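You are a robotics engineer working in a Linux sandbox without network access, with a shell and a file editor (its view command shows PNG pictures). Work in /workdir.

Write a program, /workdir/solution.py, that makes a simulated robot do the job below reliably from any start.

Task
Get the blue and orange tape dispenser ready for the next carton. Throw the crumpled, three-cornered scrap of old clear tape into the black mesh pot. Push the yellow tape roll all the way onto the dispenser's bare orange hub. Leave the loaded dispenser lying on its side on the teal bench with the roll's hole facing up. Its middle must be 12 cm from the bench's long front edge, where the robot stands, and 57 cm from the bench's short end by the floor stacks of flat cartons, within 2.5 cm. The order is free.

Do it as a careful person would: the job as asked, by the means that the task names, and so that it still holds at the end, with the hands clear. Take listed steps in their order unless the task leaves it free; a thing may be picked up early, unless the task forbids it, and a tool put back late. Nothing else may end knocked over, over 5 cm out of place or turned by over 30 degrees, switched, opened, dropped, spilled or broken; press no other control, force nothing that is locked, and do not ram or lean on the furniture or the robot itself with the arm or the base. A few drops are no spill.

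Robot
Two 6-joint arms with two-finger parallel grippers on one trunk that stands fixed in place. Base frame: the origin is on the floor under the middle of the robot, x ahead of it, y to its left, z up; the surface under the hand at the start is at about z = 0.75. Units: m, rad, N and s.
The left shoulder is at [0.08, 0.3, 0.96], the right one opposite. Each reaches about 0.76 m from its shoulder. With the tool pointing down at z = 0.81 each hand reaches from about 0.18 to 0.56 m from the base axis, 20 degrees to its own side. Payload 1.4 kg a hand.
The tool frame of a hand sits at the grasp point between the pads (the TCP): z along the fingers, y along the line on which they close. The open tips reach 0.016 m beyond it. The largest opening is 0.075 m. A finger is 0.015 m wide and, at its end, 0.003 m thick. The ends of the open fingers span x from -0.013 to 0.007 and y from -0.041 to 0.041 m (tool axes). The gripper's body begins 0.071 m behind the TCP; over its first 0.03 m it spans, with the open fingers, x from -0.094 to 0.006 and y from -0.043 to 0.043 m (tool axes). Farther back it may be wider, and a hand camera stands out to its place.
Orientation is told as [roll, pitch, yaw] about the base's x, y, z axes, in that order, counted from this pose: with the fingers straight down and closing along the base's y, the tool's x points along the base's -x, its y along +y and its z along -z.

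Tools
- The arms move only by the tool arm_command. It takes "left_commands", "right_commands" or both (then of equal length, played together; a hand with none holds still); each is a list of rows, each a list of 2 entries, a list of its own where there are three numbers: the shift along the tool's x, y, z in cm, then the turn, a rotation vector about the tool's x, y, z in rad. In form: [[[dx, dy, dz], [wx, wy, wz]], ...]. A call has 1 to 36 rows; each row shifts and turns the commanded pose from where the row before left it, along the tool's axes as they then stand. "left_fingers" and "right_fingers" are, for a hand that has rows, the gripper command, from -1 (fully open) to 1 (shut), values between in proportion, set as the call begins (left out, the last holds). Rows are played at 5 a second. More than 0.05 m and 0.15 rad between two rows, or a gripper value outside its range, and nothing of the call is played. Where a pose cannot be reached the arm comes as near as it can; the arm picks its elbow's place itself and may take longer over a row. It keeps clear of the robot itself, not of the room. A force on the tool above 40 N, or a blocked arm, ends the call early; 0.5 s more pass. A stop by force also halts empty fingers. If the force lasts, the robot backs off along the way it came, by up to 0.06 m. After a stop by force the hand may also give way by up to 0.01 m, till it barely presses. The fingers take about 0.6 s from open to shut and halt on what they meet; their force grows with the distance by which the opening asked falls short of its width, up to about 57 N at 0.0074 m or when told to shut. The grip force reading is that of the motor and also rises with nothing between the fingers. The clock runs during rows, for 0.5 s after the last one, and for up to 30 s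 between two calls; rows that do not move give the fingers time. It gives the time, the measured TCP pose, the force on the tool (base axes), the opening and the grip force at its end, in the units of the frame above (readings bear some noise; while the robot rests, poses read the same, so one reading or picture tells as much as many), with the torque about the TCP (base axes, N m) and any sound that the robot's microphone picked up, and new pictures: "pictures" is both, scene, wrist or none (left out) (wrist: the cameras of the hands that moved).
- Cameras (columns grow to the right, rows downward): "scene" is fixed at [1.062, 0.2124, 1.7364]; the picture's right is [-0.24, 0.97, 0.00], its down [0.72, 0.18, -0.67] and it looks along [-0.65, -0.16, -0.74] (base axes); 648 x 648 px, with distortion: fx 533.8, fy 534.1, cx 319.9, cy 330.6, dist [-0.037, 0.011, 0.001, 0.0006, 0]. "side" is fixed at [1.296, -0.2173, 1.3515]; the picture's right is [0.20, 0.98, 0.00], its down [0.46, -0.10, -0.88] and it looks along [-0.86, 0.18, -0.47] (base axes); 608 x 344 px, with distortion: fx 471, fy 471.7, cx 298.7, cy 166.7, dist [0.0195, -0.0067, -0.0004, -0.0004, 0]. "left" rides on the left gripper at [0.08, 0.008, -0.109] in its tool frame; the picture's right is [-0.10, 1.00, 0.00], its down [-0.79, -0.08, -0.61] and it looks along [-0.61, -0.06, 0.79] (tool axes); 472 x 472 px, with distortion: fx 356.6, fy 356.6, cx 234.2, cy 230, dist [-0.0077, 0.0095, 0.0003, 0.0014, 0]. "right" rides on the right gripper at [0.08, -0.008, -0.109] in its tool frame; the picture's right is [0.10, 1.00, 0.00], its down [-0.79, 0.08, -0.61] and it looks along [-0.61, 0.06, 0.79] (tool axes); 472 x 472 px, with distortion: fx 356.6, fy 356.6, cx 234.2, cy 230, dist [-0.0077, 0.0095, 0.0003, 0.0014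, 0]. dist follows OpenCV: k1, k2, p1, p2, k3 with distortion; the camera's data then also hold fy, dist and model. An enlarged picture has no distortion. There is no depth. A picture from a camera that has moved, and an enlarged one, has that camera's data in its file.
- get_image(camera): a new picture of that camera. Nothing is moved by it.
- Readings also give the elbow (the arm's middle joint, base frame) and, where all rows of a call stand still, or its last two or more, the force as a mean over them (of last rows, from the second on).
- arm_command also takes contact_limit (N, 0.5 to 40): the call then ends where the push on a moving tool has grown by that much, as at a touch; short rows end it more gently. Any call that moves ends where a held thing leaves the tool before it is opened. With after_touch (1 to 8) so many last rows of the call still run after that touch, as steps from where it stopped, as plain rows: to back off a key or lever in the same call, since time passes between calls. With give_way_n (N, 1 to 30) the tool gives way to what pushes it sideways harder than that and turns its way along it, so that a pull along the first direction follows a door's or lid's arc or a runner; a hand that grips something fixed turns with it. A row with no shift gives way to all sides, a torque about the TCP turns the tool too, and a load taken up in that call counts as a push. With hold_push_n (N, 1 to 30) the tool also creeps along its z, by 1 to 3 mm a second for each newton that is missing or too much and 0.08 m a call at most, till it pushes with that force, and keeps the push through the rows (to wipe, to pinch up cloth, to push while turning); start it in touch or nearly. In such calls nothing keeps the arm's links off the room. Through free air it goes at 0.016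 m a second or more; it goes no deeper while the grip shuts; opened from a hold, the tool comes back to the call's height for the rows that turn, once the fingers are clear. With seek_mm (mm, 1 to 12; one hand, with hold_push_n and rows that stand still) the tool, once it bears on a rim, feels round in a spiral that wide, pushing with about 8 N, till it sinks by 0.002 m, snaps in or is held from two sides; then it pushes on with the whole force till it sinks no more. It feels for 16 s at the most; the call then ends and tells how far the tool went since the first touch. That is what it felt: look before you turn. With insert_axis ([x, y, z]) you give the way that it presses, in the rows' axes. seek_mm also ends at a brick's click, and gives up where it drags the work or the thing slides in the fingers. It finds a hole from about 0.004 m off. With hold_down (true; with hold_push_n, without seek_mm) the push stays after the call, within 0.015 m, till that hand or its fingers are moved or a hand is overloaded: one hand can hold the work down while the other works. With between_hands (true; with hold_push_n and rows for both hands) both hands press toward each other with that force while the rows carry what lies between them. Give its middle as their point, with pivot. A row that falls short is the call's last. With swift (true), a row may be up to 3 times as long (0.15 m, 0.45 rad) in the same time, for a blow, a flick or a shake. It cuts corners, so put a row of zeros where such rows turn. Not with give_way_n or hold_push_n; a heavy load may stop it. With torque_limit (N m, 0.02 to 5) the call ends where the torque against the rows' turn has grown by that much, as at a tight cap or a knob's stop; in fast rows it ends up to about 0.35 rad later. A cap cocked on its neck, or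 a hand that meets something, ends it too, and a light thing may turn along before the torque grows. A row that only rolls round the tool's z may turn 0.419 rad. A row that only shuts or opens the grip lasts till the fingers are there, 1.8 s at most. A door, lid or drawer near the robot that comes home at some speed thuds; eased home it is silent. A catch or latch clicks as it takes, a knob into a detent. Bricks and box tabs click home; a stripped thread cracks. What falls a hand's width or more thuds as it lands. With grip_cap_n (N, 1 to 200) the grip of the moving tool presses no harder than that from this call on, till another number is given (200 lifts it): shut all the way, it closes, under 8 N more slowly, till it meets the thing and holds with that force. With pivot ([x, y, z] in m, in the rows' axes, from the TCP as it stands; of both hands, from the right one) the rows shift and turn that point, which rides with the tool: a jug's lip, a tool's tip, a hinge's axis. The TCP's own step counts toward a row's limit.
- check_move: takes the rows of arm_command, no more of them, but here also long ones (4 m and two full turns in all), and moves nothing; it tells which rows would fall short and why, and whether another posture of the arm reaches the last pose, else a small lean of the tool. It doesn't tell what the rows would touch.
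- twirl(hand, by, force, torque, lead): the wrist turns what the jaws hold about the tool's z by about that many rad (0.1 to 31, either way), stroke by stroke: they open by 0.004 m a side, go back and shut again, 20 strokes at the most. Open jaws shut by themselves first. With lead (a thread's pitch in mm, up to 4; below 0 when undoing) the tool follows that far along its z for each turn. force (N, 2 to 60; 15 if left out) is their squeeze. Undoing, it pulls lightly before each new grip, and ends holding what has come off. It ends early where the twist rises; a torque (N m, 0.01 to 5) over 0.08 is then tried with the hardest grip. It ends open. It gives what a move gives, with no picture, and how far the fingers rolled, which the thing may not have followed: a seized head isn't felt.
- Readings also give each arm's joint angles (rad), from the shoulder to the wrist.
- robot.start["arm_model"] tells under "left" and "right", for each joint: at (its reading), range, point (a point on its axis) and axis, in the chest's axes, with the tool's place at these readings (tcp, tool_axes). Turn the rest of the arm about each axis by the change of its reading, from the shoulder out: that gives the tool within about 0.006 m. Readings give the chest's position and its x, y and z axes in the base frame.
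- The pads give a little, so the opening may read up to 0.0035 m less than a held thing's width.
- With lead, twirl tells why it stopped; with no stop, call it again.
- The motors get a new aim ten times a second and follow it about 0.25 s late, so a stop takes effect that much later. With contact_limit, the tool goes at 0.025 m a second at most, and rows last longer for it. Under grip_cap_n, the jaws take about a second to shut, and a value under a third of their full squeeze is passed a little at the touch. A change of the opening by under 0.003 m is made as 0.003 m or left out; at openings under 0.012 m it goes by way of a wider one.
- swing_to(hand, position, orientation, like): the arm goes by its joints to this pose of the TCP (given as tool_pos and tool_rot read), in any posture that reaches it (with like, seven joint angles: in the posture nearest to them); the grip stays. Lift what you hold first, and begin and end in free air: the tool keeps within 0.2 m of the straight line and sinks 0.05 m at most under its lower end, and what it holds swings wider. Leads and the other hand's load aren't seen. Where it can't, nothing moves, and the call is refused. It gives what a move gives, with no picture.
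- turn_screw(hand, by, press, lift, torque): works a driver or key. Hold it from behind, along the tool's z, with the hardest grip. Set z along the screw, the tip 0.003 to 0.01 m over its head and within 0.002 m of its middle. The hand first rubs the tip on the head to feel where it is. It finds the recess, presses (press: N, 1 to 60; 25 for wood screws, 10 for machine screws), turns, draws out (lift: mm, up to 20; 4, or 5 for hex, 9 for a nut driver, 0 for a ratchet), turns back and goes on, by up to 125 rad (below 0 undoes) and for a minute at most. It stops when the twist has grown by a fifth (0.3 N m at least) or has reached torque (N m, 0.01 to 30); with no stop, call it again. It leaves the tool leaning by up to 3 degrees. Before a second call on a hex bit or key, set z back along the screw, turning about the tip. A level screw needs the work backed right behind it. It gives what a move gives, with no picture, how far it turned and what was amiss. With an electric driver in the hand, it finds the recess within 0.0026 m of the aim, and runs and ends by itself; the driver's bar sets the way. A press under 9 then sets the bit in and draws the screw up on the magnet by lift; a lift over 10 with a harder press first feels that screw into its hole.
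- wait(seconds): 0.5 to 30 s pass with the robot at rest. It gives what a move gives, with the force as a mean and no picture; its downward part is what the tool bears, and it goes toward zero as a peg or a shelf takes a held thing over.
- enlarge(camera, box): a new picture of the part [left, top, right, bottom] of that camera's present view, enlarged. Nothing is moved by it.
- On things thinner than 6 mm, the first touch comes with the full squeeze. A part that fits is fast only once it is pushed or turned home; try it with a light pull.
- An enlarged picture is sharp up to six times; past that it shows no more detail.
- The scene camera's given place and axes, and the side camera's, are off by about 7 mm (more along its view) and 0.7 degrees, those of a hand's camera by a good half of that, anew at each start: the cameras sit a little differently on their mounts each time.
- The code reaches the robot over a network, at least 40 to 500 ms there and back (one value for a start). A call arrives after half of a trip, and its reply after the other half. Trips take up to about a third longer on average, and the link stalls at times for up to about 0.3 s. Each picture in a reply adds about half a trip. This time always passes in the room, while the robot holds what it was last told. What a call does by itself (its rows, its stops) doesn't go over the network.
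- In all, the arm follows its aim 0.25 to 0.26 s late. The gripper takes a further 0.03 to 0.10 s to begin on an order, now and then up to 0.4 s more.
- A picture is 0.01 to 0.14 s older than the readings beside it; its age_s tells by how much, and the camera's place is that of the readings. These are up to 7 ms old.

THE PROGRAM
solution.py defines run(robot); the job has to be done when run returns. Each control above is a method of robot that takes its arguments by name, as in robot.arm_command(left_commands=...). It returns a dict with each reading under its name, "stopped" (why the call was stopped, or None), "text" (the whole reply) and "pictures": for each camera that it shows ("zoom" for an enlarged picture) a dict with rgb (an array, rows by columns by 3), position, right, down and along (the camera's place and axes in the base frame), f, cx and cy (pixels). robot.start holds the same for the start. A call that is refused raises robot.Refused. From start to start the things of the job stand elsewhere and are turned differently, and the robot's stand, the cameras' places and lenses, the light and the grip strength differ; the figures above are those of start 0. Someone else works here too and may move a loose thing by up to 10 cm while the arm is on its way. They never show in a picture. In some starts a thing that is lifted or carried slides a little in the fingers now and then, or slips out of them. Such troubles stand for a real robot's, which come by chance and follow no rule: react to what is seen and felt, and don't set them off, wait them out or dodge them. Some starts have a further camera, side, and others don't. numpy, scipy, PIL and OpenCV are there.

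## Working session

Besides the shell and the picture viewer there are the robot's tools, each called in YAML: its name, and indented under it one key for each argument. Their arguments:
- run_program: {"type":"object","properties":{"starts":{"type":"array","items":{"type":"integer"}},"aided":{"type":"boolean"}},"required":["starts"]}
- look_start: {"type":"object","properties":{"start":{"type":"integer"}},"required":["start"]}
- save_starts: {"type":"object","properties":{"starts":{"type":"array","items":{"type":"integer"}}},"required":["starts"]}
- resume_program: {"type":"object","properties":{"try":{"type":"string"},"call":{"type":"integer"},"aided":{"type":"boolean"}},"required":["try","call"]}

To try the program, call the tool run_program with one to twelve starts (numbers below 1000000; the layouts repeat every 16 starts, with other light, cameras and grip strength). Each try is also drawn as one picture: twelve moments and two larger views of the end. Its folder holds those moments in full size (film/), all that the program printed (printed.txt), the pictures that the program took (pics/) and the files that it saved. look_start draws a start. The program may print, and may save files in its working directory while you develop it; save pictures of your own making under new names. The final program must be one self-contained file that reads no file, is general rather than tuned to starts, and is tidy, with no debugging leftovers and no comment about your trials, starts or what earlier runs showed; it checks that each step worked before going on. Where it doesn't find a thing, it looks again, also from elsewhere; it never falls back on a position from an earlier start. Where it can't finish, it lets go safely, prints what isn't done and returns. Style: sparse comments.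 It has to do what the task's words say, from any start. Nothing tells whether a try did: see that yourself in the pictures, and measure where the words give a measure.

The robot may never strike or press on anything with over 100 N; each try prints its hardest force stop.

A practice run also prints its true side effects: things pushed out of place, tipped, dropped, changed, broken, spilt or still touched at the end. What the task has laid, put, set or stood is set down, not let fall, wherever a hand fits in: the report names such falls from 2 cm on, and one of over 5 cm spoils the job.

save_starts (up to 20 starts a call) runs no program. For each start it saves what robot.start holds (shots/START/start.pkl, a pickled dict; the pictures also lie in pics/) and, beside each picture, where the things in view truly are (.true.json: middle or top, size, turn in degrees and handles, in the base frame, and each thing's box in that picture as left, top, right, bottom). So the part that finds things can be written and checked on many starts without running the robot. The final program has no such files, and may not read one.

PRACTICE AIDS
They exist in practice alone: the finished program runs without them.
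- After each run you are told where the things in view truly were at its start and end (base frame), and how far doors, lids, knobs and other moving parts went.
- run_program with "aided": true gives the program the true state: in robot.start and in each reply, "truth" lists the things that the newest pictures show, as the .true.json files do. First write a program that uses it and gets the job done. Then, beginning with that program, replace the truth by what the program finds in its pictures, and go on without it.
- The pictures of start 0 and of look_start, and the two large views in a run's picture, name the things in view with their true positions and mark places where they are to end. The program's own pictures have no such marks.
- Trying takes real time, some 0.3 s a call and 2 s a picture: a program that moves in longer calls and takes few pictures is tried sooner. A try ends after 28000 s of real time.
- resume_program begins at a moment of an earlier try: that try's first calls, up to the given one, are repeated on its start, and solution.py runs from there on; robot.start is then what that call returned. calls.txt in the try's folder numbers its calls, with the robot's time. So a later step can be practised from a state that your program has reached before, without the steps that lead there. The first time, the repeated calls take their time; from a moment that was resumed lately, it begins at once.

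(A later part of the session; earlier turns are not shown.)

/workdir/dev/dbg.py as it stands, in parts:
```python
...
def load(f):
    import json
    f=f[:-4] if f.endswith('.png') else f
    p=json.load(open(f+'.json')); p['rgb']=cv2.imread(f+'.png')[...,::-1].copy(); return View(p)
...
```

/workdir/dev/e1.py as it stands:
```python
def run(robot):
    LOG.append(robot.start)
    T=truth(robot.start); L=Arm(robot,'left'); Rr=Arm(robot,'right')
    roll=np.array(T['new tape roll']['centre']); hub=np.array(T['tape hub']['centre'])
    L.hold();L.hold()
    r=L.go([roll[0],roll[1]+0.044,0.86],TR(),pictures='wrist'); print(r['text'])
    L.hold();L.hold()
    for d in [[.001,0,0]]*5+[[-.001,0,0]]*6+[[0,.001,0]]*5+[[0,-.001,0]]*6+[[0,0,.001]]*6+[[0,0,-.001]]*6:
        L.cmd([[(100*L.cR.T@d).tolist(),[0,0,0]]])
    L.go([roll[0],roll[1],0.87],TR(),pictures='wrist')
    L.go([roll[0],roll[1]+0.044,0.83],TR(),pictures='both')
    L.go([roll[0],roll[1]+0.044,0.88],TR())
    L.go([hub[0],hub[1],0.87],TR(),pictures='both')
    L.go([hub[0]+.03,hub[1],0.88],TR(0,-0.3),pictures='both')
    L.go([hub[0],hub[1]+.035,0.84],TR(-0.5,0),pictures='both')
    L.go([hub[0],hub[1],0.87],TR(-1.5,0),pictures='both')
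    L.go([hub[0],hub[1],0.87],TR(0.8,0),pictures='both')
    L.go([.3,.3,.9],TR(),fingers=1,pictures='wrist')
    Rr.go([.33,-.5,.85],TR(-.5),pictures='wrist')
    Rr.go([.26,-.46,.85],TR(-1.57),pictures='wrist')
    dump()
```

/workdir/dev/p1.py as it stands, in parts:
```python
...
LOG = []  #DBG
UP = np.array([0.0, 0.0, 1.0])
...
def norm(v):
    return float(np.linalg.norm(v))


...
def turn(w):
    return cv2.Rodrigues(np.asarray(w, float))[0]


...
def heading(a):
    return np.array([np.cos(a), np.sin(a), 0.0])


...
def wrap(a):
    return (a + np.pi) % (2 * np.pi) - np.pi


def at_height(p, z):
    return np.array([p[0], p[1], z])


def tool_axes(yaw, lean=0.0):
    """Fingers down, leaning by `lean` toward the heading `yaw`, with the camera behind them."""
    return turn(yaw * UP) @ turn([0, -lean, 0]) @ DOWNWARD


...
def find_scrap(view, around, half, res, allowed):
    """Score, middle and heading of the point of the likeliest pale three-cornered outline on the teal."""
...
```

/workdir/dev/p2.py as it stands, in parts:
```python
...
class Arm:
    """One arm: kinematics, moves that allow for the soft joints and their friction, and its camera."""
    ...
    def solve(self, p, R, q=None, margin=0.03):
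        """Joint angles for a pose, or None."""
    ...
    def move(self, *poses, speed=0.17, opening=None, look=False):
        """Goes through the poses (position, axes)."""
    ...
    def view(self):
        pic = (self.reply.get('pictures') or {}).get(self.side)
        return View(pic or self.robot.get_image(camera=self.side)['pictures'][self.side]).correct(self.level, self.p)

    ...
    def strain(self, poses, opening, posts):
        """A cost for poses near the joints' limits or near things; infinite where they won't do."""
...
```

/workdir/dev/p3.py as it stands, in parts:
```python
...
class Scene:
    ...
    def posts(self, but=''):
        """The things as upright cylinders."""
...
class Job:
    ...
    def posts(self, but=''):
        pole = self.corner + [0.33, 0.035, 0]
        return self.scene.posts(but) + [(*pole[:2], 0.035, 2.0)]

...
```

View /workdir/v/a.png

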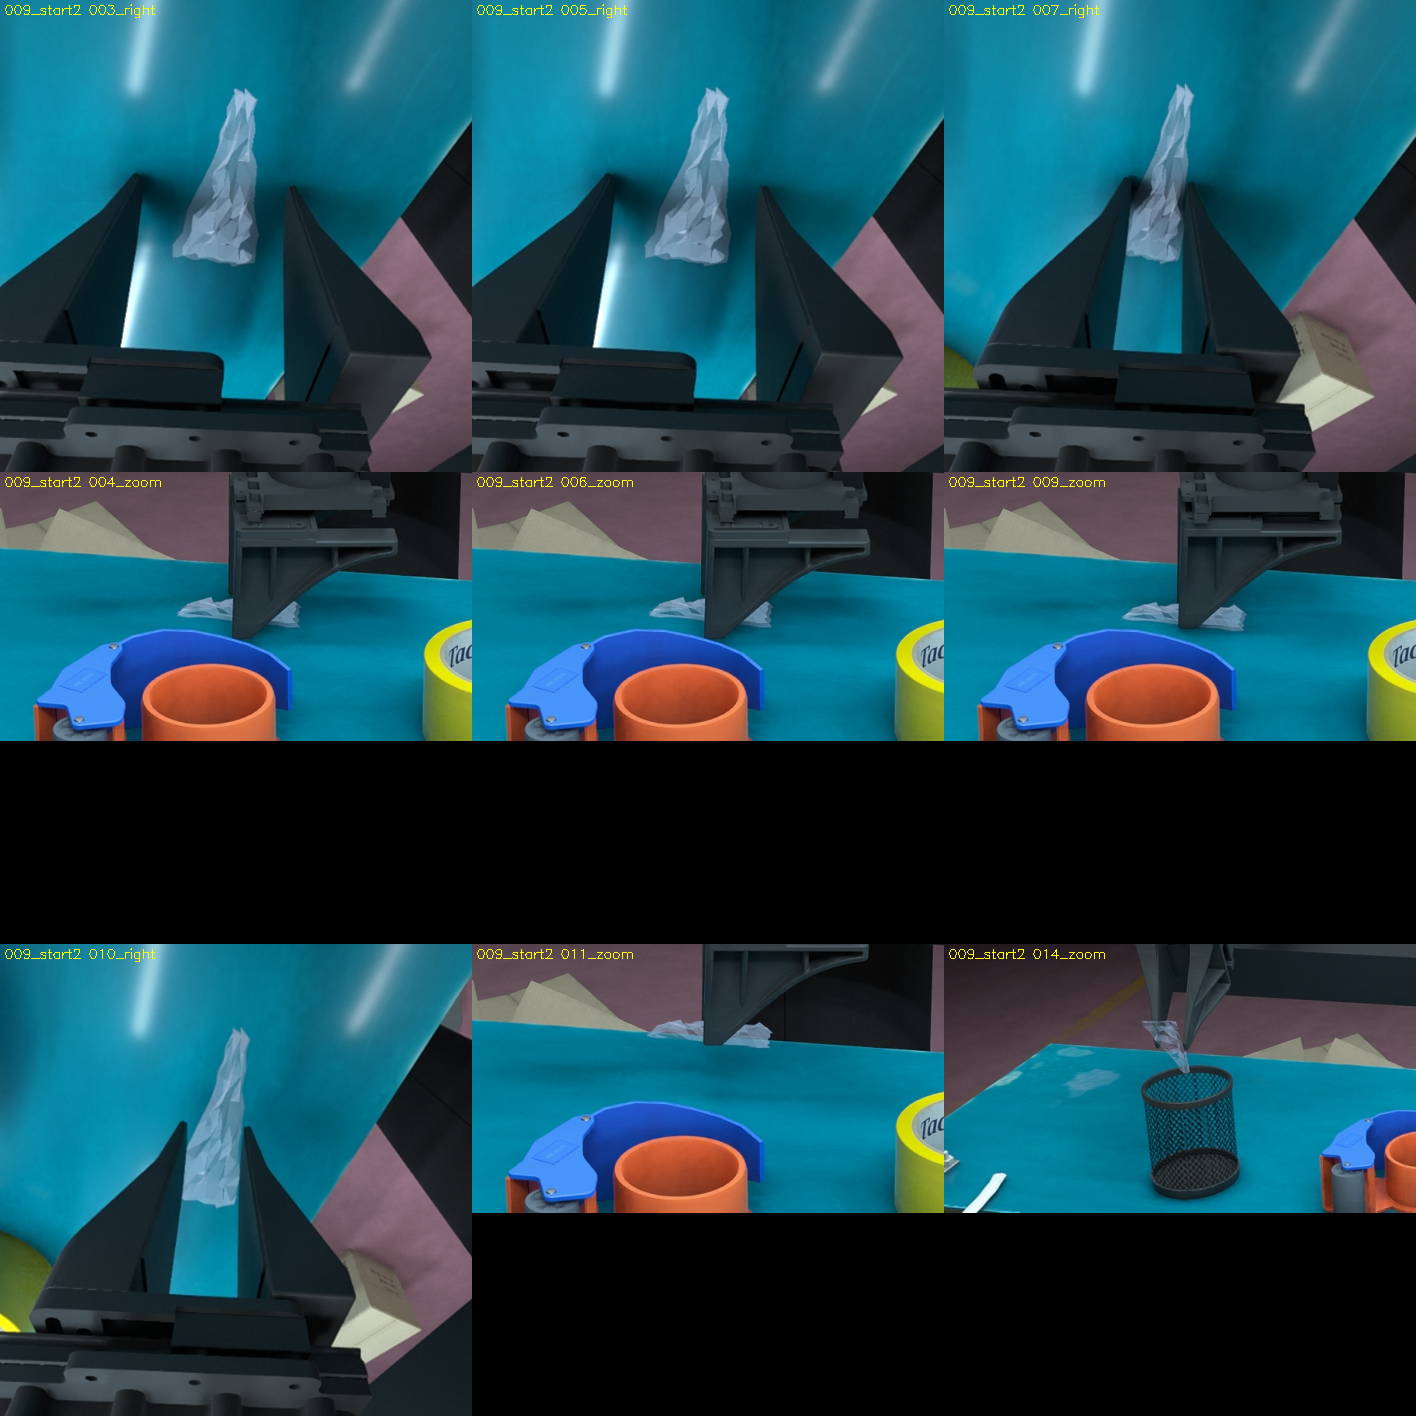

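```bash
cd /workdir && cat build.sh && cat > dev/e4.py <<'E'

def truth():
    for r in reversed(LOG):
        for t in r.get('truth') or []:
            if 'scrap' in t['name']: return t
def quiet(f,*a,**k):
    import io,contextlib
    with contextlib.redirect_stdout(io.StringIO()): return f(*a,**k)
def run(robot):
    LOG.append(robot.start)
    A=Arm(robot,'right'); L=Arm(robot,'left'); quiet(L.park)
    s=truth(); c=np.array(s['centre']); a=np.radians(s['yaw']-90)
    print(s)
    for along,press,cap,op in VARIANTS:
      try:
        def pick_R(a):
            best=None
            for flip in (0,1):
                for lean in (0,.2,-.2):
                    R=tool_axes(a+np.pi*(not flip),lean); q=A.solve(at_height(c,.77),R,margin=.1); q2=A.solve(at_height(c,.77)-.1*R[:,2],R,margin=.1)
                    if q is not None and q2 is not None:
                        k=abs(q[5])*.15+abs(lean)*3
                        if best is None or k<best[0]: best=(k,R,flip,lean)
            return best[1:]
        R,flip,lean=pick_R(a)
        for back in (.08,.04):
            p=at_height(c+along*heading(a),.762)
            quiet(A.travel if back==.08 and A.p[2]>.87 else lambda p,R,**k:A.move((p,R),**k),p-back*R[:,2],R,opening=op,look=True)
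            sc,seen,t=find_scrap(A.view(),c,.1,.001,lambda P: np.linalg.norm(P-c,axis=-1)<.06)
            R=turn(wrap(t-a)*UP)@R; c,a=seen,t
        t0=truth()
        p=at_height(c+along*heading(a),.762)
        quiet(A.move,(p-.014*R[:,2],R),speed=.07)
        quiet(A.move,(p,R),speed=.03)
        z0=A.p[2]
        if press: quiet(A.push,-press*UP)
        z1=A.p[2]; f1=A.reply['right_ft_force'][2]
        quiet(A.grip,0,rows=8,grip_cap_n=cap,pictures='wrist'); st=A.reply['stopped']
        o1,g1,z2,f2=A.opening,A.reply['right_gripper_force'],A.p[2],A.reply['right_ft_force'][2]; t1=truth()
        ok='held'
        try:
            quiet(A.push,0*UP); o2=A.opening
            quiet(A.move,(A.p+.012*UP,R),speed=.02,look=True); o3=A.opening; t2=truth()
            quiet(A.move,(A.p+.05*UP,R),speed=.17)
        except Retry as e:
            ok='LOST'; o2=o3=A.opening; t2=t1
        if A.opening<.003: ok='LOST'
        print(f'along {along} press {press} cap {cap} op {op} flip {flip} lean {lean}: {ok} z {z0:.4f} {z1:.4f} {z2:.4f} f {f1} {f2} open {o1} {o2} {o3} {A.opening} g {g1} tilt {t1.get("tilt")} {t2.get("tilt")} shift {(1000*(np.array(t1["centre"])-t0["centre"])).round()} {st and st[:60]}')
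        if ok=='held': quiet(A.move,(at_height(A.p,z0+.002),R),speed=.06)
        quiet(A.grip,op)
        quiet(A.move,(A.p+.04*UP,R),speed=.08,look=True)
        c=at_height(np.array(truth()['centre']),.755); a=np.radians(truth()['yaw']-90)
      except Retry as e:
        print('trouble',e); quiet(A.grip,op); quiet(A.move,(at_height(A.p,.84),A.R),speed=.08,look=True)
        c=at_height(np.array(truth()['centre']),.755); a=np.radians(truth()['yaw']-90)
VARIANTS=[(-.008,0,15,.058),(-.008,15,15,.058),(-.008,15,5,.058),(-.008,15,40,.058),(-.025,0,15,.058),(-.025,15,15,.058),(-.025,15,5,.058),(-.025,15,40,.058),(.008,15,15,.05),(.008,15,5,.05)]
E
cat dev/p1.py dev/p2.py dev/e4.py > solution.py; python -c "
import json;print([t for t in json.load(open('shots/0/pics/000_scene.true.json'))][:3])" 2>&1 | cut -c1-900; ls shots/0 shots/0/pics
```

```text
#!/bin/bash
cd /workdir
if [ "$1" = final ]; then cat dev/p1.py dev/p2.py dev/p3.py | grep -v '#DBG$' > solution.py; else cat dev/p1.py dev/p2.py dev/p3.py > solution.py; [ -n "$1" ] && echo "$1" >> solution.py; fi
python -m py_compile solution.py && wc solution.py
['time_s', 'things']
shots/0:
pics
start.pkl

shots/0/pics:
000_left.json
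000_left.png
000_left.true.json
000_right.json
000_right.png
000_right.true.json
000_scene.json
000_scene.png
000_scene.true.json
000_side.json
000_side.png
000_side.true.json
```

```bash
cd /workdir && grep -n -A6 "def truth" dev/core.py | head -20; python - <<'E'
import json
t=json.load(open('shots/0/pics/000_scene.true.json'))['things']
print(type(t)); print([x for x in t if 'scrap' in str(x)])
E
```

```text
<class 'list'>
[{'name': 'crumpled tape scrap', 'centre': [0.361, -0.091, 0.755], 'size': [0.039, 0.082, 0.011], 'yaw': -90.0, 'tilt': 0, 'foot_top_z': [0.75, 0.761], 'box': [250, 353, 269, 381]}]
```

```bash
cd /workdir && grep -n -B1 -A5 "truth" dev/core.py dev/e1.py 2>/dev/null | head -40
```

```text
dev/e1.py-2-    LOG.append(robot.start)
dev/e1.py:3:    T=truth(robot.start); L=Arm(robot,'left'); Rr=Arm(robot,'right')
dev/e1.py-4-    roll=np.array(T['new tape roll']['centre']); hub=np.array(T['tape hub']['centre'])
dev/e1.py-5-    L.hold();L.hold()
dev/e1.py-6-    r=L.go([roll[0],roll[1]+0.044,0.86],TR(),pictures='wrist'); print(r['text'])
dev/e1.py-7-    L.hold();L.hold()
dev/e1.py-8-    for d in [[.001,0,0]]*5+[[-.001,0,0]]*6+[[0,.001,0]]*5+[[0,-.001,0]]*6+[[0,0,.001]]*6+[[0,0,-.001]]*6:
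```

```bash
cd /workdir && grep -rn -A4 "def truth" dev/*.py | head -30
```

```text
dev/base.py:38:def truth(r): return {t['name']:t for t in r['truth'] if 'centre' in t}
dev/base.py-39-def zoom(robot,cam,pt,h=55):
dev/base.py-40-    p=robot.start['pictures'][cam]
dev/base.py-41-    d=np.array(pt)-p['position']
dev/base.py-42-    z=d@p['along']; u=p['cx']+p['f']*(d@p['right'])/z; v=p['cy']+p['f']*(d@p['down'])/z
--
dev/dbg.py:1:def truth(r=None):
dev/dbg.py-2-    T={}
dev/dbg.py-3-    for x in ([r] if r else LOG):
dev/dbg.py-4-        for t in x.get('truth') or []:
dev/dbg.py-5-            if 'centre' in t or 'mat' in t['name']: T[t['name']]=t
--
dev/e4.py:2:def truth():
dev/e4.py-3-    for r in reversed(LOG):
dev/e4.py-4-        for t in r.get('truth') or []:
dev/e4.py-5-            if 'scrap' in t['name']: return t
dev/e4.py-6-def quiet(f,*a,**k):
```

run_program:
  starts: [100,101,102]
  aided: true

```text
start 100: the program crashed; ended at 121 s after 65 calls; force stops 0; side effects: tape dispenser brake is still touched; picture: runs/011_start100/film.png
truly, at the start (base frame, m): crumpled tape scrap middle [0.306, 0.021, 0.755], turned 15.0 degrees; pen pot top [0.485, -0.169, 0.754], turned -56.0 degrees; tape hub middle [0.443, 0.049, 0.773], turned to -0.1 degrees (shut 0.0, open 360.0); tape dispenser middle [0.454, 0.024, 0.78], turned 118.0 degrees; teal bench mat top [0.43, 0.12, 0.75], turned -90.0 degrees; new tape roll middle [0.45, 0.2, 0.774], turned -90.0 degrees; pen pot middle [0.485, -0.169, 0.799], turned -56.0 degrees; marker pen middle [0.5, 0.45, 0.759], turned -90.0 degrees; sleeve offcut middle [0.605, -0.36, 0.751], turned -90.0 degrees; sleeve offcut middle [0.632, -0.298, 0.75], turned -89.0 degrees; sleeve offcut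 middle [0.63, -0.289, 0.747], turned -90.0 degrees; sleeve offcut middle [0.635, -0.246, 0.747], turned -90.0 degrees; sleeve offcut middle [0.649, -0.345, 0.747], turned -90.0 degrees; tape brake middle [0.402, 0.027, 0.78], turned to -0.0 degrees (shut 0.0, open 7.0); sleeve offcut middle [0.671, -0.244, 0.747], turned -90.0 degrees; pressure roller middle [0.509, -0.004, 0.78], turned to 0.0 degrees (shut 0.0, open 360.0)
truly, at the end (base frame, m): crumpled tape scrap middle [0.351, 0.032, 0.755], turned -1.0 degrees; pen pot top [0.485, -0.169, 0.754], turned -56.0 degrees; tape hub middle [0.442, 0.049, 0.775], turned to -0.2 degrees (shut 0.0, open 360.0); tape dispenser middle [0.449, 0.023, 0.782], turned 111.0 degrees; teal bench mat top [0.43, 0.12, 0.75], turned -90.0 degrees; tape brake middle [0.399, 0.032, 0.779], turned to -0.0 degrees (shut 0.0, open 7.0); pressure roller middle [0.5, -0.012, 0.784], turned to -0.2 degrees (shut 0.0, open 360.0); new tape roll middle [0.45, 0.2, 0.774], turned -90.0 degrees; pen pot middle [0.485, -0.169, 0.799], turned -56.0 degrees; sleeve offcut middle [0.663, -0.106, 0.745], turned -90.0 degrees; marker pen middle [0.5, 0.45, 0.759], turned -90.0 degrees; sleeve offcut middle [0.685, -0.109, 0.747], turned -90.0 degrees; sleeve offcut middle [0.635, -0.246, 0.747], turned -90.0 degrees; sleeve offcut middle [0.671, -0.244, 0.747], turned -90.0 degrees; sleeve offcut middle [0.63, -0.289, 0.747], turned -90.0 degrees
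truly, parts that move: tape hub turns from 0 (shut) to 360 (open) degrees: -0.1 at the start, -0.2 to -0.1 on the way, -0.2 at the end; tape brake turns from 0 (shut) to 7 (open) degrees: -0 at the start, -0 to -0 on the way, -0 at the end; pressure roller turns from 0 (shut) to 360 (open) degrees: 0 at the start, -0.2 to 0 on the way, -0.2 at the end
e
along -0.008 press 15 cap 15 op 0.058 flip 0 lean 0: held z 0.7702 0.7679 0.7669 f 15.3 13.8 open 0.0266 0.0262 0.0262 0.0262 g 10.0 tilt 5 2 shift [17.  3.  2.] None
along -0.008 press 15 cap 5 op 0.058 flip 0 lean 0: LOST z 0.7704 0.7680 0.7671 f 13.9 14.8 open 0.0248 0.0 0.0 0.0 g 4.1 tilt 5 5 shift [15.  4. -1.] None
along -0.008 press 15 cap 40 op 0.058 flip 0 lean 0: LOST z 0.7706 0.7679 0.7697 f 15.1 15.3 open 0.0182 0.0 0.0 0.0 g 34.6 tilt 2 2 shift [8. 1. 1.] None
along -0.025 press 0 cap 15 op 0.058 flip 0 lean 0: LOST z 0.7709 0.7709 0.7743 f 5.3 5.9 open 0.0 0.0 0.0 0.0 g 33.7 tilt 2 0 shift [10.  1. -1.] None
along -0.025 press 15 cap 15 op 0.058 flip 0 lean 0: LOST z 0.7712 0.7681 0.7677 f 14.3 12.8 open 0.0333 0.0066 0.0 0.0 g 14.7 tilt 0 0 shift [ 9. -1.  0.] None
trouble the right hand cannot reach [0.33  0.091 0.87 ]
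trouble the right hand cannot reach [0.361 0.089 0.776]
Traceback (most recent call last):
  File "solution.py", line 682, in run
    quiet(A.move,(p-.014*R[:,2],R),speed=.07)
    ~~~~~^^^^^^^^^^^^^^^^^^^^^^^^^^^^^^^^^^^^
  File "solution.py", line 657, in quiet
    with contextlib.redirect_stdout(io.StringIO()): return f(*a,**k)
                                                           ~^^^^^^^^
  File "solution.py", line 559, in move
    path = self.trace(poses, speed)
  File "solution.py", line 535, in trace
    raise Retry(f'the {self.side} hand cannot reach {np.round(p, 3)}')
<run_path>.Retry: the right hand cannot reach [0.361 0.089 0.776]

During handling of the above exception, another exception occurred:

Traceback (most recent call last):
  File "solution.py", line 703, in run
    print('trouble',e); quiet(A.grip,op); quiet(A.move,(at_height(A.p,.84),A.R),speed=.08,look=True)
                                          ~~~~~^^^^^^^^^^^^^^^^^^^^^^^^^^^^^^^^^^^^^^^^^^^^^^^^^^^^^
  File "solution.py", line 657, in quiet
    with contextlib.redirect_stdout(io.StringIO()): return f(*a,**k)
                                                           ~^^^^^^^^
  File "solution.py", line 559, in move
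    path = self.trace(poses, speed)
  File "solution.py", line 535, in trace
    raise Retry(f'the {self.side} hand cannot reach {np.round(p, 3)}')
<run_path>.Retry: the right hand cannot reach [0.36  0.078 0.84 ]

start 101: the program ran to its end; ended at 144 s after 79 calls; force stops 1, the hardest at 60 N; side effects: none; picture: runs/011_start101/film.png
truly, at the start (base frame, m): crumpled tape scrap middle [0.243, -0.209, 0.755], turned -67.0 degrees; pen pot top [0.374, -0.239, 0.754], turned 117.0 degrees; tape hub middle [0.491, 0.065, 0.773], turned to -0.0 degrees (shut 0.0, open 360.0); tape dispenser middle [0.503, 0.041, 0.78], turned 120.0 degrees; teal bench mat top [0.38, 0.12, 0.75], turned -90.0 degrees; pen pot middle [0.374, -0.239, 0.799], turned 117.0 degrees; new tape roll middle [0.4, 0.2, 0.774], turned -90.0 degrees; marker pen middle [0.45, 0.45, 0.759], turned -90.0 degrees; sleeve offcut middle [0.555, -0.36, 0.751], turned -90.0 degrees; sleeve offcut middle [0.582, -0.298, 0.75], turned -89.0 degrees; sleeve offcut middle [0.58, -0.289, 0.747], turned -90.0 degrees; sleeve offcut middle [0.585, -0.246, 0.747], turned -90.0 degrees; sleeve offcut middle [0.599, -0.345, 0.747], turned -90.0 degrees; sleeve offcut middle [0.621, -0.244, 0.747], turned -90.0 degrees; tape brake middle [0.452, 0.041, 0.78], turned to -0.0 degrees (shut 0.0, open 7.0); sleeve snippet middle [0.558, 0.536, 0.751], turned -90.0 degrees
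truly, at the end (base frame, m): crumpled tape scrap middle [0.23, -0.193, 0.755], turned 104.0 degrees; pen pot top [0.39, -0.24, 0.754], turned 101.0 degrees; tape hub middle [0.491, 0.065, 0.773], turned to -0.0 degrees (shut 0.0, open 360.0); tape dispenser middle [0.503, 0.041, 0.78], turned 120.0 degrees; teal bench mat top [0.38, 0.12, 0.75], turned -90.0 degrees; pen pot middle [0.39, -0.24, 0.799], turned 101.0 degrees; marker pen middle [0.45, 0.45, 0.759], turned -90.0 degrees; tape brake middle [0.452, 0.041, 0.78], turned to -0.0 degrees (shut 0.0, open 7.0); sleeve offcut middle [0.585, -0.246, 0.747], turned -90.0 degrees; sleeve offcut middle [0.555, -0.36, 0.751], turned -90.0 degrees; sleeve offcut middle [0.58, -0.289, 0.747], turned -90.0 degrees; sleeve offcut middle [0.582, -0.298, 0.75], turned -89.0 degrees; pressure roller middle [0.559, 0.014, 0.78], turned to 0.0 degrees (shut 0.0, open 360.0); new tape roll middle [0.4, 0.2, 0.774], turned -90.0 degrees; sleeve offcut middle [0.621, -0.244, 0.747], turned -90.0 degrees; sleeve offcut middle [0.613, -0.106, 0.745], turned -90.0 degrees
truly, parts that move: tape hub turns from 0 (shut) to 360 (open) degrees: -0 at the start, -0 to -0 on the way, -0 at the end; tape brake turns from 0 (shut) to 7 (open) degrees: -0 at the start, -0 to -0 on the way, -0 at the end; pressure roller turns from 0 (shut) to 360 (open) degrees: 0 at the start, 0 to 0 on the way, 0 at the end
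{'name': 'crumpled tape scrap', 'centre': [0.243, -0.209, 0.755], 'size': [0.039, 0.082, 0.011], 'yaw': -67.0, 'tilt': 0, 'foot_top_z': [0.75, 0.761]}
along -0.008 press 0 cap 15 op 0.058 flip 0 lean 0: LOST z 0.7853 0.7853 0.7647 f 33.3 -0.5 open 0.0 0.0 0.0 0.0 g 0.2 tilt 0 0 shift [-3.  5.  0.] stopped in row 2 (right hand): the force on the tool passed 
along -0.008 press 15 cap 15 op 0.058 flip 0 lean 0: held z 0.7648 0.7642 0.7639 f 12.1 11.6 open 0.0219 0.0207 0.0207 0.0207 g 9.7 tilt 0 1 shift [-2.  7.  0.] None
along -0.008 press 15 cap 5 op 0.058 flip 0 lean 0: held z 0.7651 0.7647 0.7638 f 11.7 11.9 open 0.043 0.0269 0.0221 0.0221 g 4.0 tilt 0 3 shift [0. 0. 0.] None
along -0.008 press 15 cap 40 op 0.058 flip 0 lean 0: held z 0.7656 0.7652 0.7644 f 11.8 12.1 open 0.0172 0.0172 0.0172 0.0172 g 37.9 tilt 0 3 shift [-1.  9.  1.] None
along -0.025 press 0 cap 15 op 0.058 flip 0 lean 0: LOST z 0.7658 0.7658 0.7666 f 7.0 7.9 open 0.0248 0.0 0.0 0.0 g 10.5 tilt 6 6 shift [-1.  3.  0.] None
along -0.025 press 15 cap 15 op 0.058 flip 0 lean 0: held z 0.7655 0.7651 0.7661 f 12.1 0.4 open 0.0066 0.0066 0.0066 0.0068 g 14.9 tilt 89 86 shift [-1. 10.  8.] stopped in row 8 (right hand): the held thing left the tool;
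trouble the right hand cannot reach [ 0.253 -0.177  0.802]
trouble the right hand cannot reach [ 0.254 -0.177  0.802]
trouble the right hand cannot reach [ 0.217 -0.185  0.802]
trouble the right hand cannot reach [ 0.222 -0.185  0.802]

start 102: the program ran to its end; ended at 214 s after 112 calls; force stops 0; side effects: none; picture: runs/011_start102/film.png
truly, at the start (base frame, m): crumpled tape scrap middle [0.368, -0.251, 0.755], turned -49.0 degrees; pen pot top [0.522, -0.236, 0.754], turned -142.0 degrees; tape hub middle [0.437, -0.03, 0.773], turned to -0.1 degrees (shut 0.0, open 360.0); tape dispenser middle [0.448, -0.055, 0.78], turned 118.0 degrees; teal bench mat top [0.43, 0.02, 0.75], turned -90.0 degrees; pen pot middle [0.522, -0.236, 0.799], turned -142.0 degrees; marker pen middle [0.5, 0.35, 0.759], turned -90.0 degrees; new tape roll middle [0.45, 0.1, 0.774], turned -90.0 degrees; pressure roller middle [0.503, -0.083, 0.78], turned to 0.0 degrees (shut 0.0, open 360.0); tape brake middle [0.396, -0.052, 0.78], turned to -0.0 degrees (shut 0.0, open 7.0); sleeve offcut middle [0.635, -0.346, 0.747], turned -90.0 degrees; sleeve offcut middle [0.63, -0.389, 0.747], turned -90.0 degrees; sleeve snippet middle [0.608, 0.436, 0.751], turned -90.0 degrees; sleeve offcut middle [0.632, -0.398, 0.75], turned -89.0 degrees; sleeve offcut middle [0.605, -0.46, 0.751], turned -90.0 degrees; sleeve offcut middle [0.671, -0.344, 0.747], turned -90.0 degrees
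truly, at the end (base frame, m): crumpled tape scrap middle [0.391, -0.303, 0.755], turned -92.0 degrees; pen pot top [0.554, -0.222, 0.754], turned -144.0 degrees; tape hub middle [0.437, -0.03, 0.773], turned to -0.1 degrees (shut 0.0, open 360.0); tape dispenser middle [0.448, -0.055, 0.78], turned 118.0 degrees; teal bench mat top [0.43, 0.02, 0.75], turned -90.0 degrees; pen pot middle [0.554, -0.222, 0.799], turned -144.0 degrees; tape brake middle [0.396, -0.052, 0.78], turned to -0.0 degrees (shut 0.0, open 7.0); pressure roller middle [0.503, -0.083, 0.78], turned to 0.0 degrees (shut 0.0, open 360.0); sleeve offcut middle [0.635, -0.346, 0.747], turned -90.0 degrees; sleeve offcut middle [0.63, -0.389, 0.747], turned -90.0 degrees; sleeve offcut middle [0.632, -0.398, 0.75], turned -89.0 degrees; sleeve offcut middle [0.605, -0.46, 0.751], turned -90.0 degrees; sleeve offcut middle [0.671, -0.344, 0.747], turned -90.0 degrees; sleeve offcut middle [0.663, -0.206, 0.745], turned -90.0 degrees; sleeve offcut middle [0.649, -0.445, 0.747], turned -90.0 degrees; sleeve offcut middle [0.685, -0.209, 0.747], turned -90.0 degrees
truly, parts that move: tape hub turns from 0 (shut) to 360 (open) degrees: -0.1 at the start, -0.1 to -0.1 on the way, -0.1 at the end; pressure roller turns from 0 (shut) to 360 (open) degrees: 0 at the start, 0 to 0 on the way, 0 at the end; tape brake turns from 0 (shut) to 7 (open) degrees: -0 at the start, -0 to -0 on the way, -0 at the end
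{'name': 'crumpled tape scrap', 'centre': [0.368, -0.251, 0.755], 'size': [0.039, 0.082, 0.011], 'yaw': -49.0, 'tilt': 0, 'foot_top_z': [0.75, 0.761]}
along -0.008 press 0 cap 15 op 0.058 flip 0 lean 0: held z 0.7662 0.7662 0.7657 f 5.3 4.7 open 0.023 0.023 0.023 0.023 g 12.6 tilt 2 2 shift [ 5. -4.  0.] None
along -0.008 press 15 cap 15 op 0.058 flip 0 lean 0: LOST z 0.7828 0.7804 0.7789 f 12.5 10.2 open 0.0 0.0 0.0 0.0 g 44.7 tilt 0 0 shift [0. 0. 0.] None
along -0.008 press 15 cap 5 op 0.058 flip 0 lean 0: LOST z 0.7659 0.7652 0.7650 f 12.7 12.8 open 0.0495 0.0362 0.0156 0.0 g 4.7 tilt 0 0 shift [0. 0. 0.] None
along -0.008 press 15 cap 40 op 0.058 flip 0 lean 0: held z 0.7658 0.7652 0.7648 f 13.9 13.9 open 0.0207 0.0209 0.0209 0.0209 g 32.6 tilt 0 1 shift [ 2. -5.  0.] None
along -0.025 press 0 cap 15 op 0.058 flip 0 lean 0: LOST z 0.7659 0.7659 0.7657 f 5.4 5.4 open 0.0303 0.0 0.0 0.0 g 8.9 tilt 1 1 shift [ 0. -4.  1.] None
along -0.025 press 15 cap 15 op 0.058 flip 0 lean 0: LOST z 0.7660 0.7650 0.7646 f 13.7 13.6 open 0.0304 0.019 0.0 0.0 g 11.2 tilt 3 0 shift [ 0. -4.  0.] None
along -0.025 press 15 cap 5 op 0.058 flip 0 lean 0: LOST z 0.7660 0.7646 0.7644 f 13.2 13.1 open 0.0495 0.0372 0.0128 0.0 g 4.1 tilt 0 0 shift [0. 0. 0.] None
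along -0.025 press 15 cap 40 op 0.058 flip 0 lean 0: LOST z 0.7660 0.7646 0.7691 f 12.6 15.7 open 0.0 0.0 0.0 0.0 g 16.6 tilt 4 0 shift [ 3. -2. -2.] None
along 0.008 press 15 cap 15 op 0.05 flip 0 lean 0: held z 0.7655 0.7648 0.7644 f 14.8 12.8 open 0.0189 0.0173 0.0173 0.0173 g 11.3 tilt 1 1 shift [ 3. -7.  0.] None
along 0.008 press 15 cap 5 op 0.05 flip 0 lean 0: held z 0.7655 0.7648 0.7643 f 13.2 14.5 open 0.0418 0.026 0.0209 0.0209 g 4.5 tilt 0 1 shift [0. 0. 0.] None
```

```bash
cd /workdir && head -3 runs/011_start100/printed.txt | cut -c1-220; cat > dev/e4.py <<'E'

def truth():
    for r in reversed(LOG):
        for t in r.get('truth') or []:
            if 'scrap' in t['name']: return t
def quiet(f,*a,**k):
    import io,contextlib
    with contextlib.redirect_stdout(io.StringIO()): return f(*a,**k)
def run(robot):
    LOG.append(robot.start)
    J=Job(robot); A=J.right
    for f in (J.park,J.level_eyes,J.find_goal,J.survey): quiet(f)
    c,a=J.scene.scrap; posts=J.posts('scrap'); home=None
    for along,press,cap in VARIANTS:
      op=.046
      try:
        def poses(c,a,R):
            p=at_height(c+along*heading(a),.762); return [(p-b*R[:,2],R) for b in (.09,.04,0)]
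        R,flip,lean=quiet(cheapest,[(2*abs(lean),lambda R,f,l:A.strain(poses(c,a,R),op,posts),(tool_axes(a+np.pi*(not flip),lean),flip,lean)) for flip in (0,1) for lean in (0,.2,-.2,.4,-.4)],'x')
        for k in ((0,1) if A.p[2]>.87 else (1,)):
            p,_=poses(c,a,R)[k]
            quiet(A.travel if A.p[2]>.87 and not k else lambda p,R,**k:A.move((p,R),**k),p,R,opening=op,look=True)
            sc,seen,t=find_scrap(A.view(),c,.1,.001,lambda P: np.linalg.norm(P-c,axis=-1)<.06)
            R=turn(wrap(t-a)*UP)@R; c,a=seen,t
        t0=truth()
        p,_=poses(c,a,R)[2]
        if home is None: home=(c,a)
        quiet(A.move,(p-.014*R[:,2],R),speed=.07)
        quiet(A.move,(p,R),speed=.03)
        z0=A.p[2]
        if press: quiet(A.push,-press*UP)
        z1=A.p[2]; f1=A.reply['right_ft_force'][2]
        quiet(A.grip,0,rows=8,grip_cap_n=cap,pictures='wrist'); st=A.reply['stopped']
        o1,g1,z2,f2=A.opening,A.reply['right_gripper_force'],A.p[2],A.reply['right_ft_force'][2]; t1=truth()
        ok='held'; o2=o3=None; t2=t1
        try:
            quiet(A.push,0*UP); o2=A.opening
            quiet(A.move,(A.p+.03*UP,R),speed=.17,look=True); o3=A.opening; t2=truth()
        except Retry as e:
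            ok='LOST'
        if A.opening<.003: ok='LOST'
        print(f'{along} p{press} c{cap} fl{flip} l{lean}: {ok} z {z0:.4f} {z1:.4f} {z2:.4f} open {o1} {o2} {o3} tilt {t1.get("tilt")} {t2.get("tilt")} sh {(1000*(np.array(t1["centre"])-t0["centre"])).round()} {"STOP" if st else ""}')
        if ok=='held':
            R=turn(wrap(home[1]-a)*UP)@R; c,a=home; p=poses(c,a,R)[2][0]
            quiet(A.move,(at_height(p,z0+.015),R),(at_height(p,z0+.002),R),speed=.06)
        quiet(A.grip,op)
        quiet(A.move,(at_height(A.p,.8),R),speed=.08,look=True)
        sc,c,a=find_scrap(A.view(),c,.1,.001,lambda P: np.linalg.norm(P-c,axis=-1)<.06)
      except Retry as e:
        print('trouble',e); quiet(A.grip,op); break
    quiet(A.park)
VARIANTS=[(al,p,c) for p,c in ((12,15),(12,28),(0,15),(12,9)) for al in (.006,.015,.024)]
E
cat dev/p1.py dev/p2.py dev/p3.py dev/e4.py > solution.py; python -m py_compile solution.py
```

```text
{'name': 'crumpled tape scrap', 'centre': [0.306, 0.021, 0.755], 'size': [0.039, 0.082, 0.011], 'yaw': 15.0, 'tilt': 0, 'foot_top_z': [0.75, 0.761]}
along -0.008 press 0 cap 15 op 0.058 flip 0 lean 0: LOST z 0.7703 0.7703 0.7704 f 6.2 5.5 open 0.0234 0.001 0.001 0.001 g 11.3 tilt 1 1 shift [8. 3. 0.] None
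along -0.008 press 15 cap 15 op 0.058 flip 0 lean 0: held z 0.7702 0.7679 0.7669 f 15.3 13.8 open 0.0266 0.0262 0.0262 0.0262 g 10.0 tilt 5 2 shift [17.  3.  2.] None
```

run_program:
  starts: [100,101,102,107]
  aided: true

```text
start 100: the program ran to its end; ended at 211 s after 127 calls; force stops 0; side effects: none; picture: runs/012_start100/film.png
truly, at the start (base frame, m): crumpled tape scrap middle [0.306, 0.021, 0.755], turned 15.0 degrees; pen pot top [0.485, -0.169, 0.754], turned -56.0 degrees; tape hub middle [0.443, 0.049, 0.773], turned to -0.1 degrees (shut 0.0, open 360.0); tape dispenser middle [0.454, 0.024, 0.78], turned 118.0 degrees; teal bench mat top [0.43, 0.12, 0.75], turned -90.0 degrees; new tape roll middle [0.45, 0.2, 0.774], turned -90.0 degrees; pen pot middle [0.485, -0.169, 0.799], turned -56.0 degrees; marker pen middle [0.5, 0.45, 0.759], turned -90.0 degrees; sleeve offcut middle [0.605, -0.36, 0.751], turned -90.0 degrees; sleeve offcut middle [0.632, -0.298, 0.75], turned -89.0 degrees; sleeve offcut middle [0.63, -0.289, 0.747], turned -90.0 degrees; sleeve offcut middle [0.635, -0.246, 0.747], turned -90.0 degrees; sleeve offcut middle [0.649, -0.345, 0.747], turned -90.0 degrees; tape brake middle [0.402, 0.027, 0.78], turned to -0.0 degrees (shut 0.0, open 7.0); sleeve offcut middle [0.671, -0.244, 0.747], turned -90.0 degrees; pressure roller middle [0.509, -0.004, 0.78], turned to 0.0 degrees (shut 0.0, open 360.0)
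truly, at the end (base frame, m): crumpled tape scrap middle [0.308, 0.024, 0.755], turned 21.0 degrees; pen pot top [0.485, -0.169, 0.754], turned -56.0 degrees; tape hub middle [0.443, 0.049, 0.773], turned to -0.1 degrees (shut 0.0, open 360.0); tape dispenser middle [0.454, 0.024, 0.78], turned 118.0 degrees; teal bench mat top [0.43, 0.12, 0.75], turned -90.0 degrees; marker pen middle [0.5, 0.45, 0.759], turned -90.0 degrees; new tape roll middle [0.45, 0.2, 0.774], turned -90.0 degrees; pen pot middle [0.485, -0.169, 0.799], turned -56.0 degrees; sleeve offcut middle [0.605, -0.36, 0.751], turned -90.0 degrees
truly, parts that move: tape hub turns from 0 (shut) to 360 (open) degrees: -0.1 at the start, -0.1 to -0.1 on the way, -0.1 at the end; tape brake turns from 0 (shut) to 7 (open) degrees: -0 at the start, -0 to -0 on the way, -0 at the end; pressure roller turns from 0 (shut) to 360 (open) degrees: 0 at the start, 0 to 0 on the way, 0 at the end
0.006 p12 c15 fl0 l0: held z 0.7697 0.7681 0.7676 open 0.0199 0.0199 0.0199 tilt 1 4 sh [14.  5.  1.] 
0.015 p12 c15 fl0 l0: held z 0.7695 0.7681 0.7673 open 0.0168 0.0164 0.0164 tilt 0 3 sh [16.  7.  0.] 
0.024 p12 c15 fl0 l0: held z 0.7696 0.7682 0.7676 open 0.0136 0.0136 0.0136 tilt 1 3 sh [14.  8.  1.] 
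0.006 p12 c28 fl0 l0: held z 0.7701 0.7686 0.7682 open 0.0178 0.0178 0.0178 tilt 1 3 sh [10.  4.  1.] 
0.015 p12 c28 fl0 l0: held z 0.7699 0.7682 0.7677 open 0.0157 0.0157 0.0157 tilt 1 2 sh [16.  8.  0.] 
0.024 p12 c28 fl0 l0: held z 0.7698 0.7681 0.7676 open 0.0119 0.0115 0.0115 tilt 1 1 sh [16. 10.  1.] 
0.006 p0 c15 fl0 l0: held z 0.7704 0.7704 0.7696 open 0.0213 0.0206 0.0206 tilt 1 3 sh [12.  5.  1.] 
0.015 p0 c15 fl0 l0: held z 0.7697 0.7697 0.7691 open 0.0182 0.0182 0.0182 tilt 0 2 sh [12.  5.  0.] 
0.024 p0 c15 fl0 l0: held z 0.7698 0.7698 0.7689 open 0.0143 0.0143 0.0143 tilt 1 4 sh [11.  6.  1.] 
0.006 p12 c9 fl0 l0: held z 0.7697 0.7685 0.7676 open 0.0217 0.0213 0.0213 tilt 1 3 sh [12.  5.  1.] 
0.015 p12 c9 fl0 l0: held z 0.7698 0.7683 0.7677 open 0.0182 0.0182 0.0182 tilt 0 3 sh [13.  6.  0.] 
0.024 p12 c9 fl0 l0: held z 0.7703 0.7690 0.7677 open 0.0157 0.0157 0.0157 tilt 1 4 sh [14.  9.  1.]

start 101: the program ran to its end; ended at 37 s after 19 calls; force stops 0; side effects: none; picture: runs/012_start101/film.png
truly, at the start (base frame, m): crumpled tape scrap middle [0.243, -0.209, 0.755], turned -67.0 degrees; pen pot top [0.374, -0.239, 0.754], turned 117.0 degrees; tape hub middle [0.491, 0.065, 0.773], turned to -0.0 degrees (shut 0.0, open 360.0); tape dispenser middle [0.503, 0.041, 0.78], turned 120.0 degrees; teal bench mat top [0.38, 0.12, 0.75], turned -90.0 degrees; pen pot middle [0.374, -0.239, 0.799], turned 117.0 degrees; new tape roll middle [0.4, 0.2, 0.774], turned -90.0 degrees; marker pen middle [0.45, 0.45, 0.759], turned -90.0 degrees; sleeve offcut middle [0.555, -0.36, 0.751], turned -90.0 degrees; sleeve offcut middle [0.582, -0.298, 0.75], turned -89.0 degrees; sleeve offcut middle [0.58, -0.289, 0.747],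 turned -90.0 degrees; sleeve offcut middle [0.585, -0.246, 0.747], turned -90.0 degrees; sleeve offcut middle [0.599, -0.345, 0.747], turned -90.0 degrees; sleeve offcut middle [0.621, -0.244, 0.747], turned -90.0 degrees; tape brake middle [0.452, 0.041, 0.78], turned to -0.0 degrees (shut 0.0, open 7.0); sleeve snippet middle [0.558, 0.536, 0.751], turned -90.0 degrees
truly, at the end (base frame, m): crumpled tape scrap middle [0.243, -0.209, 0.755], turned -67.0 degrees; pen pot top [0.374, -0.239, 0.754], turned 117.0 degrees; tape hub middle [0.491, 0.065, 0.773], turned to -0.0 degrees (shut 0.0, open 360.0); tape dispenser middle [0.503, 0.041, 0.78], turned 120.0 degrees; teal bench mat top [0.38, 0.12, 0.75], turned -90.0 degrees; marker pen middle [0.45, 0.45, 0.759], turned -90.0 degrees; new tape roll middle [0.4, 0.2, 0.774], turned -90.0 degrees; sleeve snippet middle [0.558, 0.536, 0.751], turned -90.0 degrees
truly, parts that move: tape hub turns from 0 (shut) to 360 (open) degrees: -0 at the start, -0 to -0 on the way, -0 at the end; tape brake turns from 0 (shut) to 7 (open) degrees: -0 at the start, -0 to -0 on the way, -0 at the end
0.006 p12 c15 fl0 l0.4: LOST z 0.8589 0.9512 0.9520 open 0.0 0.0 None tilt 0 0 sh [0. 0. 0.] 
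trouble the right hand cannot reach [ 0.059 -0.519  0.8  ]

start 102: the program ran to its end; ended at 163 s after 95 calls; force stops 1, the hardest at 40 N; side effects: none; picture: runs/012_start102/film.png
truly, at the start (base frame, m): crumpled tape scrap middle [0.368, -0.251, 0.755], turned -49.0 degrees; pen pot top [0.522, -0.236, 0.754], turned -142.0 degrees; tape hub middle [0.437, -0.03, 0.773], turned to -0.1 degrees (shut 0.0, open 360.0); tape dispenser middle [0.448, -0.055, 0.78], turned 118.0 degrees; teal bench mat top [0.43, 0.02, 0.75], turned -90.0 degrees; pen pot middle [0.522, -0.236, 0.799], turned -142.0 degrees; marker pen middle [0.5, 0.35, 0.759], turned -90.0 degrees; new tape roll middle [0.45, 0.1, 0.774], turned -90.0 degrees; pressure roller middle [0.503, -0.083, 0.78], turned to 0.0 degrees (shut 0.0, open 360.0); tape brake middle [0.396, -0.052, 0.78], turned to -0.0 degrees (shut 0.0, open 7.0); sleeve offcut middle [0.635, -0.346, 0.747], turned -90.0 degrees; sleeve offcut middle [0.63, -0.389, 0.747], turned -90.0 degrees; sleeve snippet middle [0.608, 0.436, 0.751], turned -90.0 degrees; sleeve offcut middle [0.632, -0.398, 0.75], turned -89.0 degrees; sleeve offcut middle [0.605, -0.46, 0.751], turned -90.0 degrees; sleeve offcut middle [0.671, -0.344, 0.747], turned -90.0 degrees
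truly, at the end (base frame, m): crumpled tape scrap middle [0.422, -0.228, 0.755], turned -42.0 degrees; pen pot top [0.522, -0.236, 0.754], turned -142.0 degrees; tape hub middle [0.437, -0.03, 0.773], turned to -0.1 degrees (shut 0.0, open 360.0); tape dispenser middle [0.448, -0.055, 0.78], turned 118.0 degrees; teal bench mat top [0.43, 0.02, 0.75], turned -90.0 degrees; marker pen middle [0.5, 0.35, 0.759], turned -90.0 degrees; pen pot middle [0.522, -0.236, 0.799], turned -142.0 degrees; sleeve snippet middle [0.608, 0.436, 0.751], turned -90.0 degrees; sleeve offcut middle [0.605, -0.46, 0.751], turned -90.0 degrees
truly, parts that move: tape hub turns from 0 (shut) to 360 (open) degrees: -0.1 at the start, -0.1 to -0.1 on the way, -0.1 at the end; pressure roller turns from 0 (shut) to 360 (open) degrees: 0 at the start, 0 to 0 on the way, 0 at the end; tape brake turns from 0 (shut) to 7 (open) degrees: -0 at the start, -0 to -0 on the way, -0 at the end
0.006 p12 c15 fl0 l0.2: held z 0.7664 0.7660 0.7662 open 0.0175 0.0162 0.0162 tilt 2 3 sh [ 6. -3.  0.] 
0.015 p12 c15 fl0 l0.2: held z 0.7667 0.7663 0.7660 open 0.0136 0.0133 0.0133 tilt 2 3 sh [ 5. -3.  0.] 
0.024 p12 c15 fl0 l0.2: held z 0.7666 0.7664 0.7660 open 0.0105 0.0104 0.0104 tilt 1 2 sh [ 4. -3.  1.] 
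0.006 p12 c28 fl0 l0.4: LOST z 0.7668 0.7662 0.7741 open 0.0105 0.0 0.0 tilt 1 0 sh [18.  1.  0.] STOP
0.015 p12 c28 fl0 l0.4: held z 0.7666 0.7662 0.7659 open 0.0066 0.0066 0.0065 tilt 1 3 sh [ 4. -2.  1.] 
0.024 p12 c28 fl0 l0.2: held z 0.7665 0.7662 0.7657 open 0.0061 0.0061 0.0061 tilt 2 3 sh [ 2. -1.  1.] 
0.006 p0 c15 fl0 l0.4: held z 0.7670 0.7670 0.7663 open 0.0104 0.0104 0.01 tilt 2 4 sh [16.  4.  1.] 
0.015 p0 c15 fl0 l0.4: LOST z 0.7668 0.7668 0.7681 open 0.0002 0.0002 0.0 tilt 5 1 sh [24.  6. -2.] 
0.024 p0 c15 fl0 l0.4: LOST z 0.7672 0.7672 0.7665 open 0.0 0.0 0.0 tilt 0 0 sh [20.  5.  0.] 
trouble there is no clear way to x

start 107: the program ran to its end; ended at 9 s after 9 calls; force stops 0; side effects: none; picture: runs/012_start107/film.png
truly, at the start (base frame, m): crumpled tape scrap middle [0.439, -0.148, 0.755], turned 91.0 degrees; pen pot top [0.461, -0.241, 0.754], turned 83.0 degrees; tape hub middle [0.488, 0.002, 0.773], turned to -0.1 degrees (shut 0.0, open 360.0); tape dispenser middle [0.499, -0.023, 0.78], turned 118.0 degrees; teal bench mat top [0.48, 0.07, 0.75], turned -90.0 degrees; pen pot middle [0.461, -0.241, 0.799], turned 83.0 degrees; new tape roll middle [0.5, 0.15, 0.774], turned -90.0 degrees; marker pen middle [0.55, 0.4, 0.759], turned -90.0 degrees; tape brake middle [0.447, -0.02, 0.78], turned to -0.0 degrees (shut 0.0, open 7.0); sleeve offcut middle [0.655, -0.41, 0.751], turned -90.0 degrees; pressure roller middle [0.554, -0.051, 0.78], turned to 0.0 degrees (shut 0.0, open 360.0); sleeve offcut middle [0.68, -0.339, 0.747], turned -90.0 degrees; sleeve offcut middle [0.682, -0.348, 0.75], turned -89.0 degrees; sleeve offcut middle [0.685, -0.296, 0.747], turned -90.0 degrees; sleeve offcut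 middle [0.699, -0.395, 0.747], turned -90.0 degrees; sleeve snippet middle [0.658, 0.486, 0.751], turned -90.0 degrees
truly, at the end (base frame, m): crumpled tape scrap middle [0.439, -0.148, 0.755], turned 91.0 degrees; pen pot top [0.461, -0.241, 0.754], turned 83.0 degrees; tape hub middle [0.488, 0.002, 0.773], turned to -0.1 degrees (shut 0.0, open 360.0); tape dispenser middle [0.499, -0.023, 0.78], turned 118.0 degrees; teal bench mat top [0.48, 0.07, 0.75], turned -90.0 degrees; pen pot middle [0.461, -0.241, 0.799], turned 83.0 degrees; marker pen middle [0.55, 0.4, 0.759], turned -90.0 degrees
truly, parts that move: tape hub turns from 0 (shut) to 360 (open) degrees: -0.1 at the start, -0.1 to -0.1 on the way, -0.1 at the end; tape brake turns from 0 (shut) to 7 (open) degrees: -0 at the start, -0 to -0 on the way, -0 at the end; pressure roller turns from 0 (shut) to 360 (open) degrees: 0 at the start, 0 to 0 on the way, 0 at the end
trouble there is no clear way to x
```

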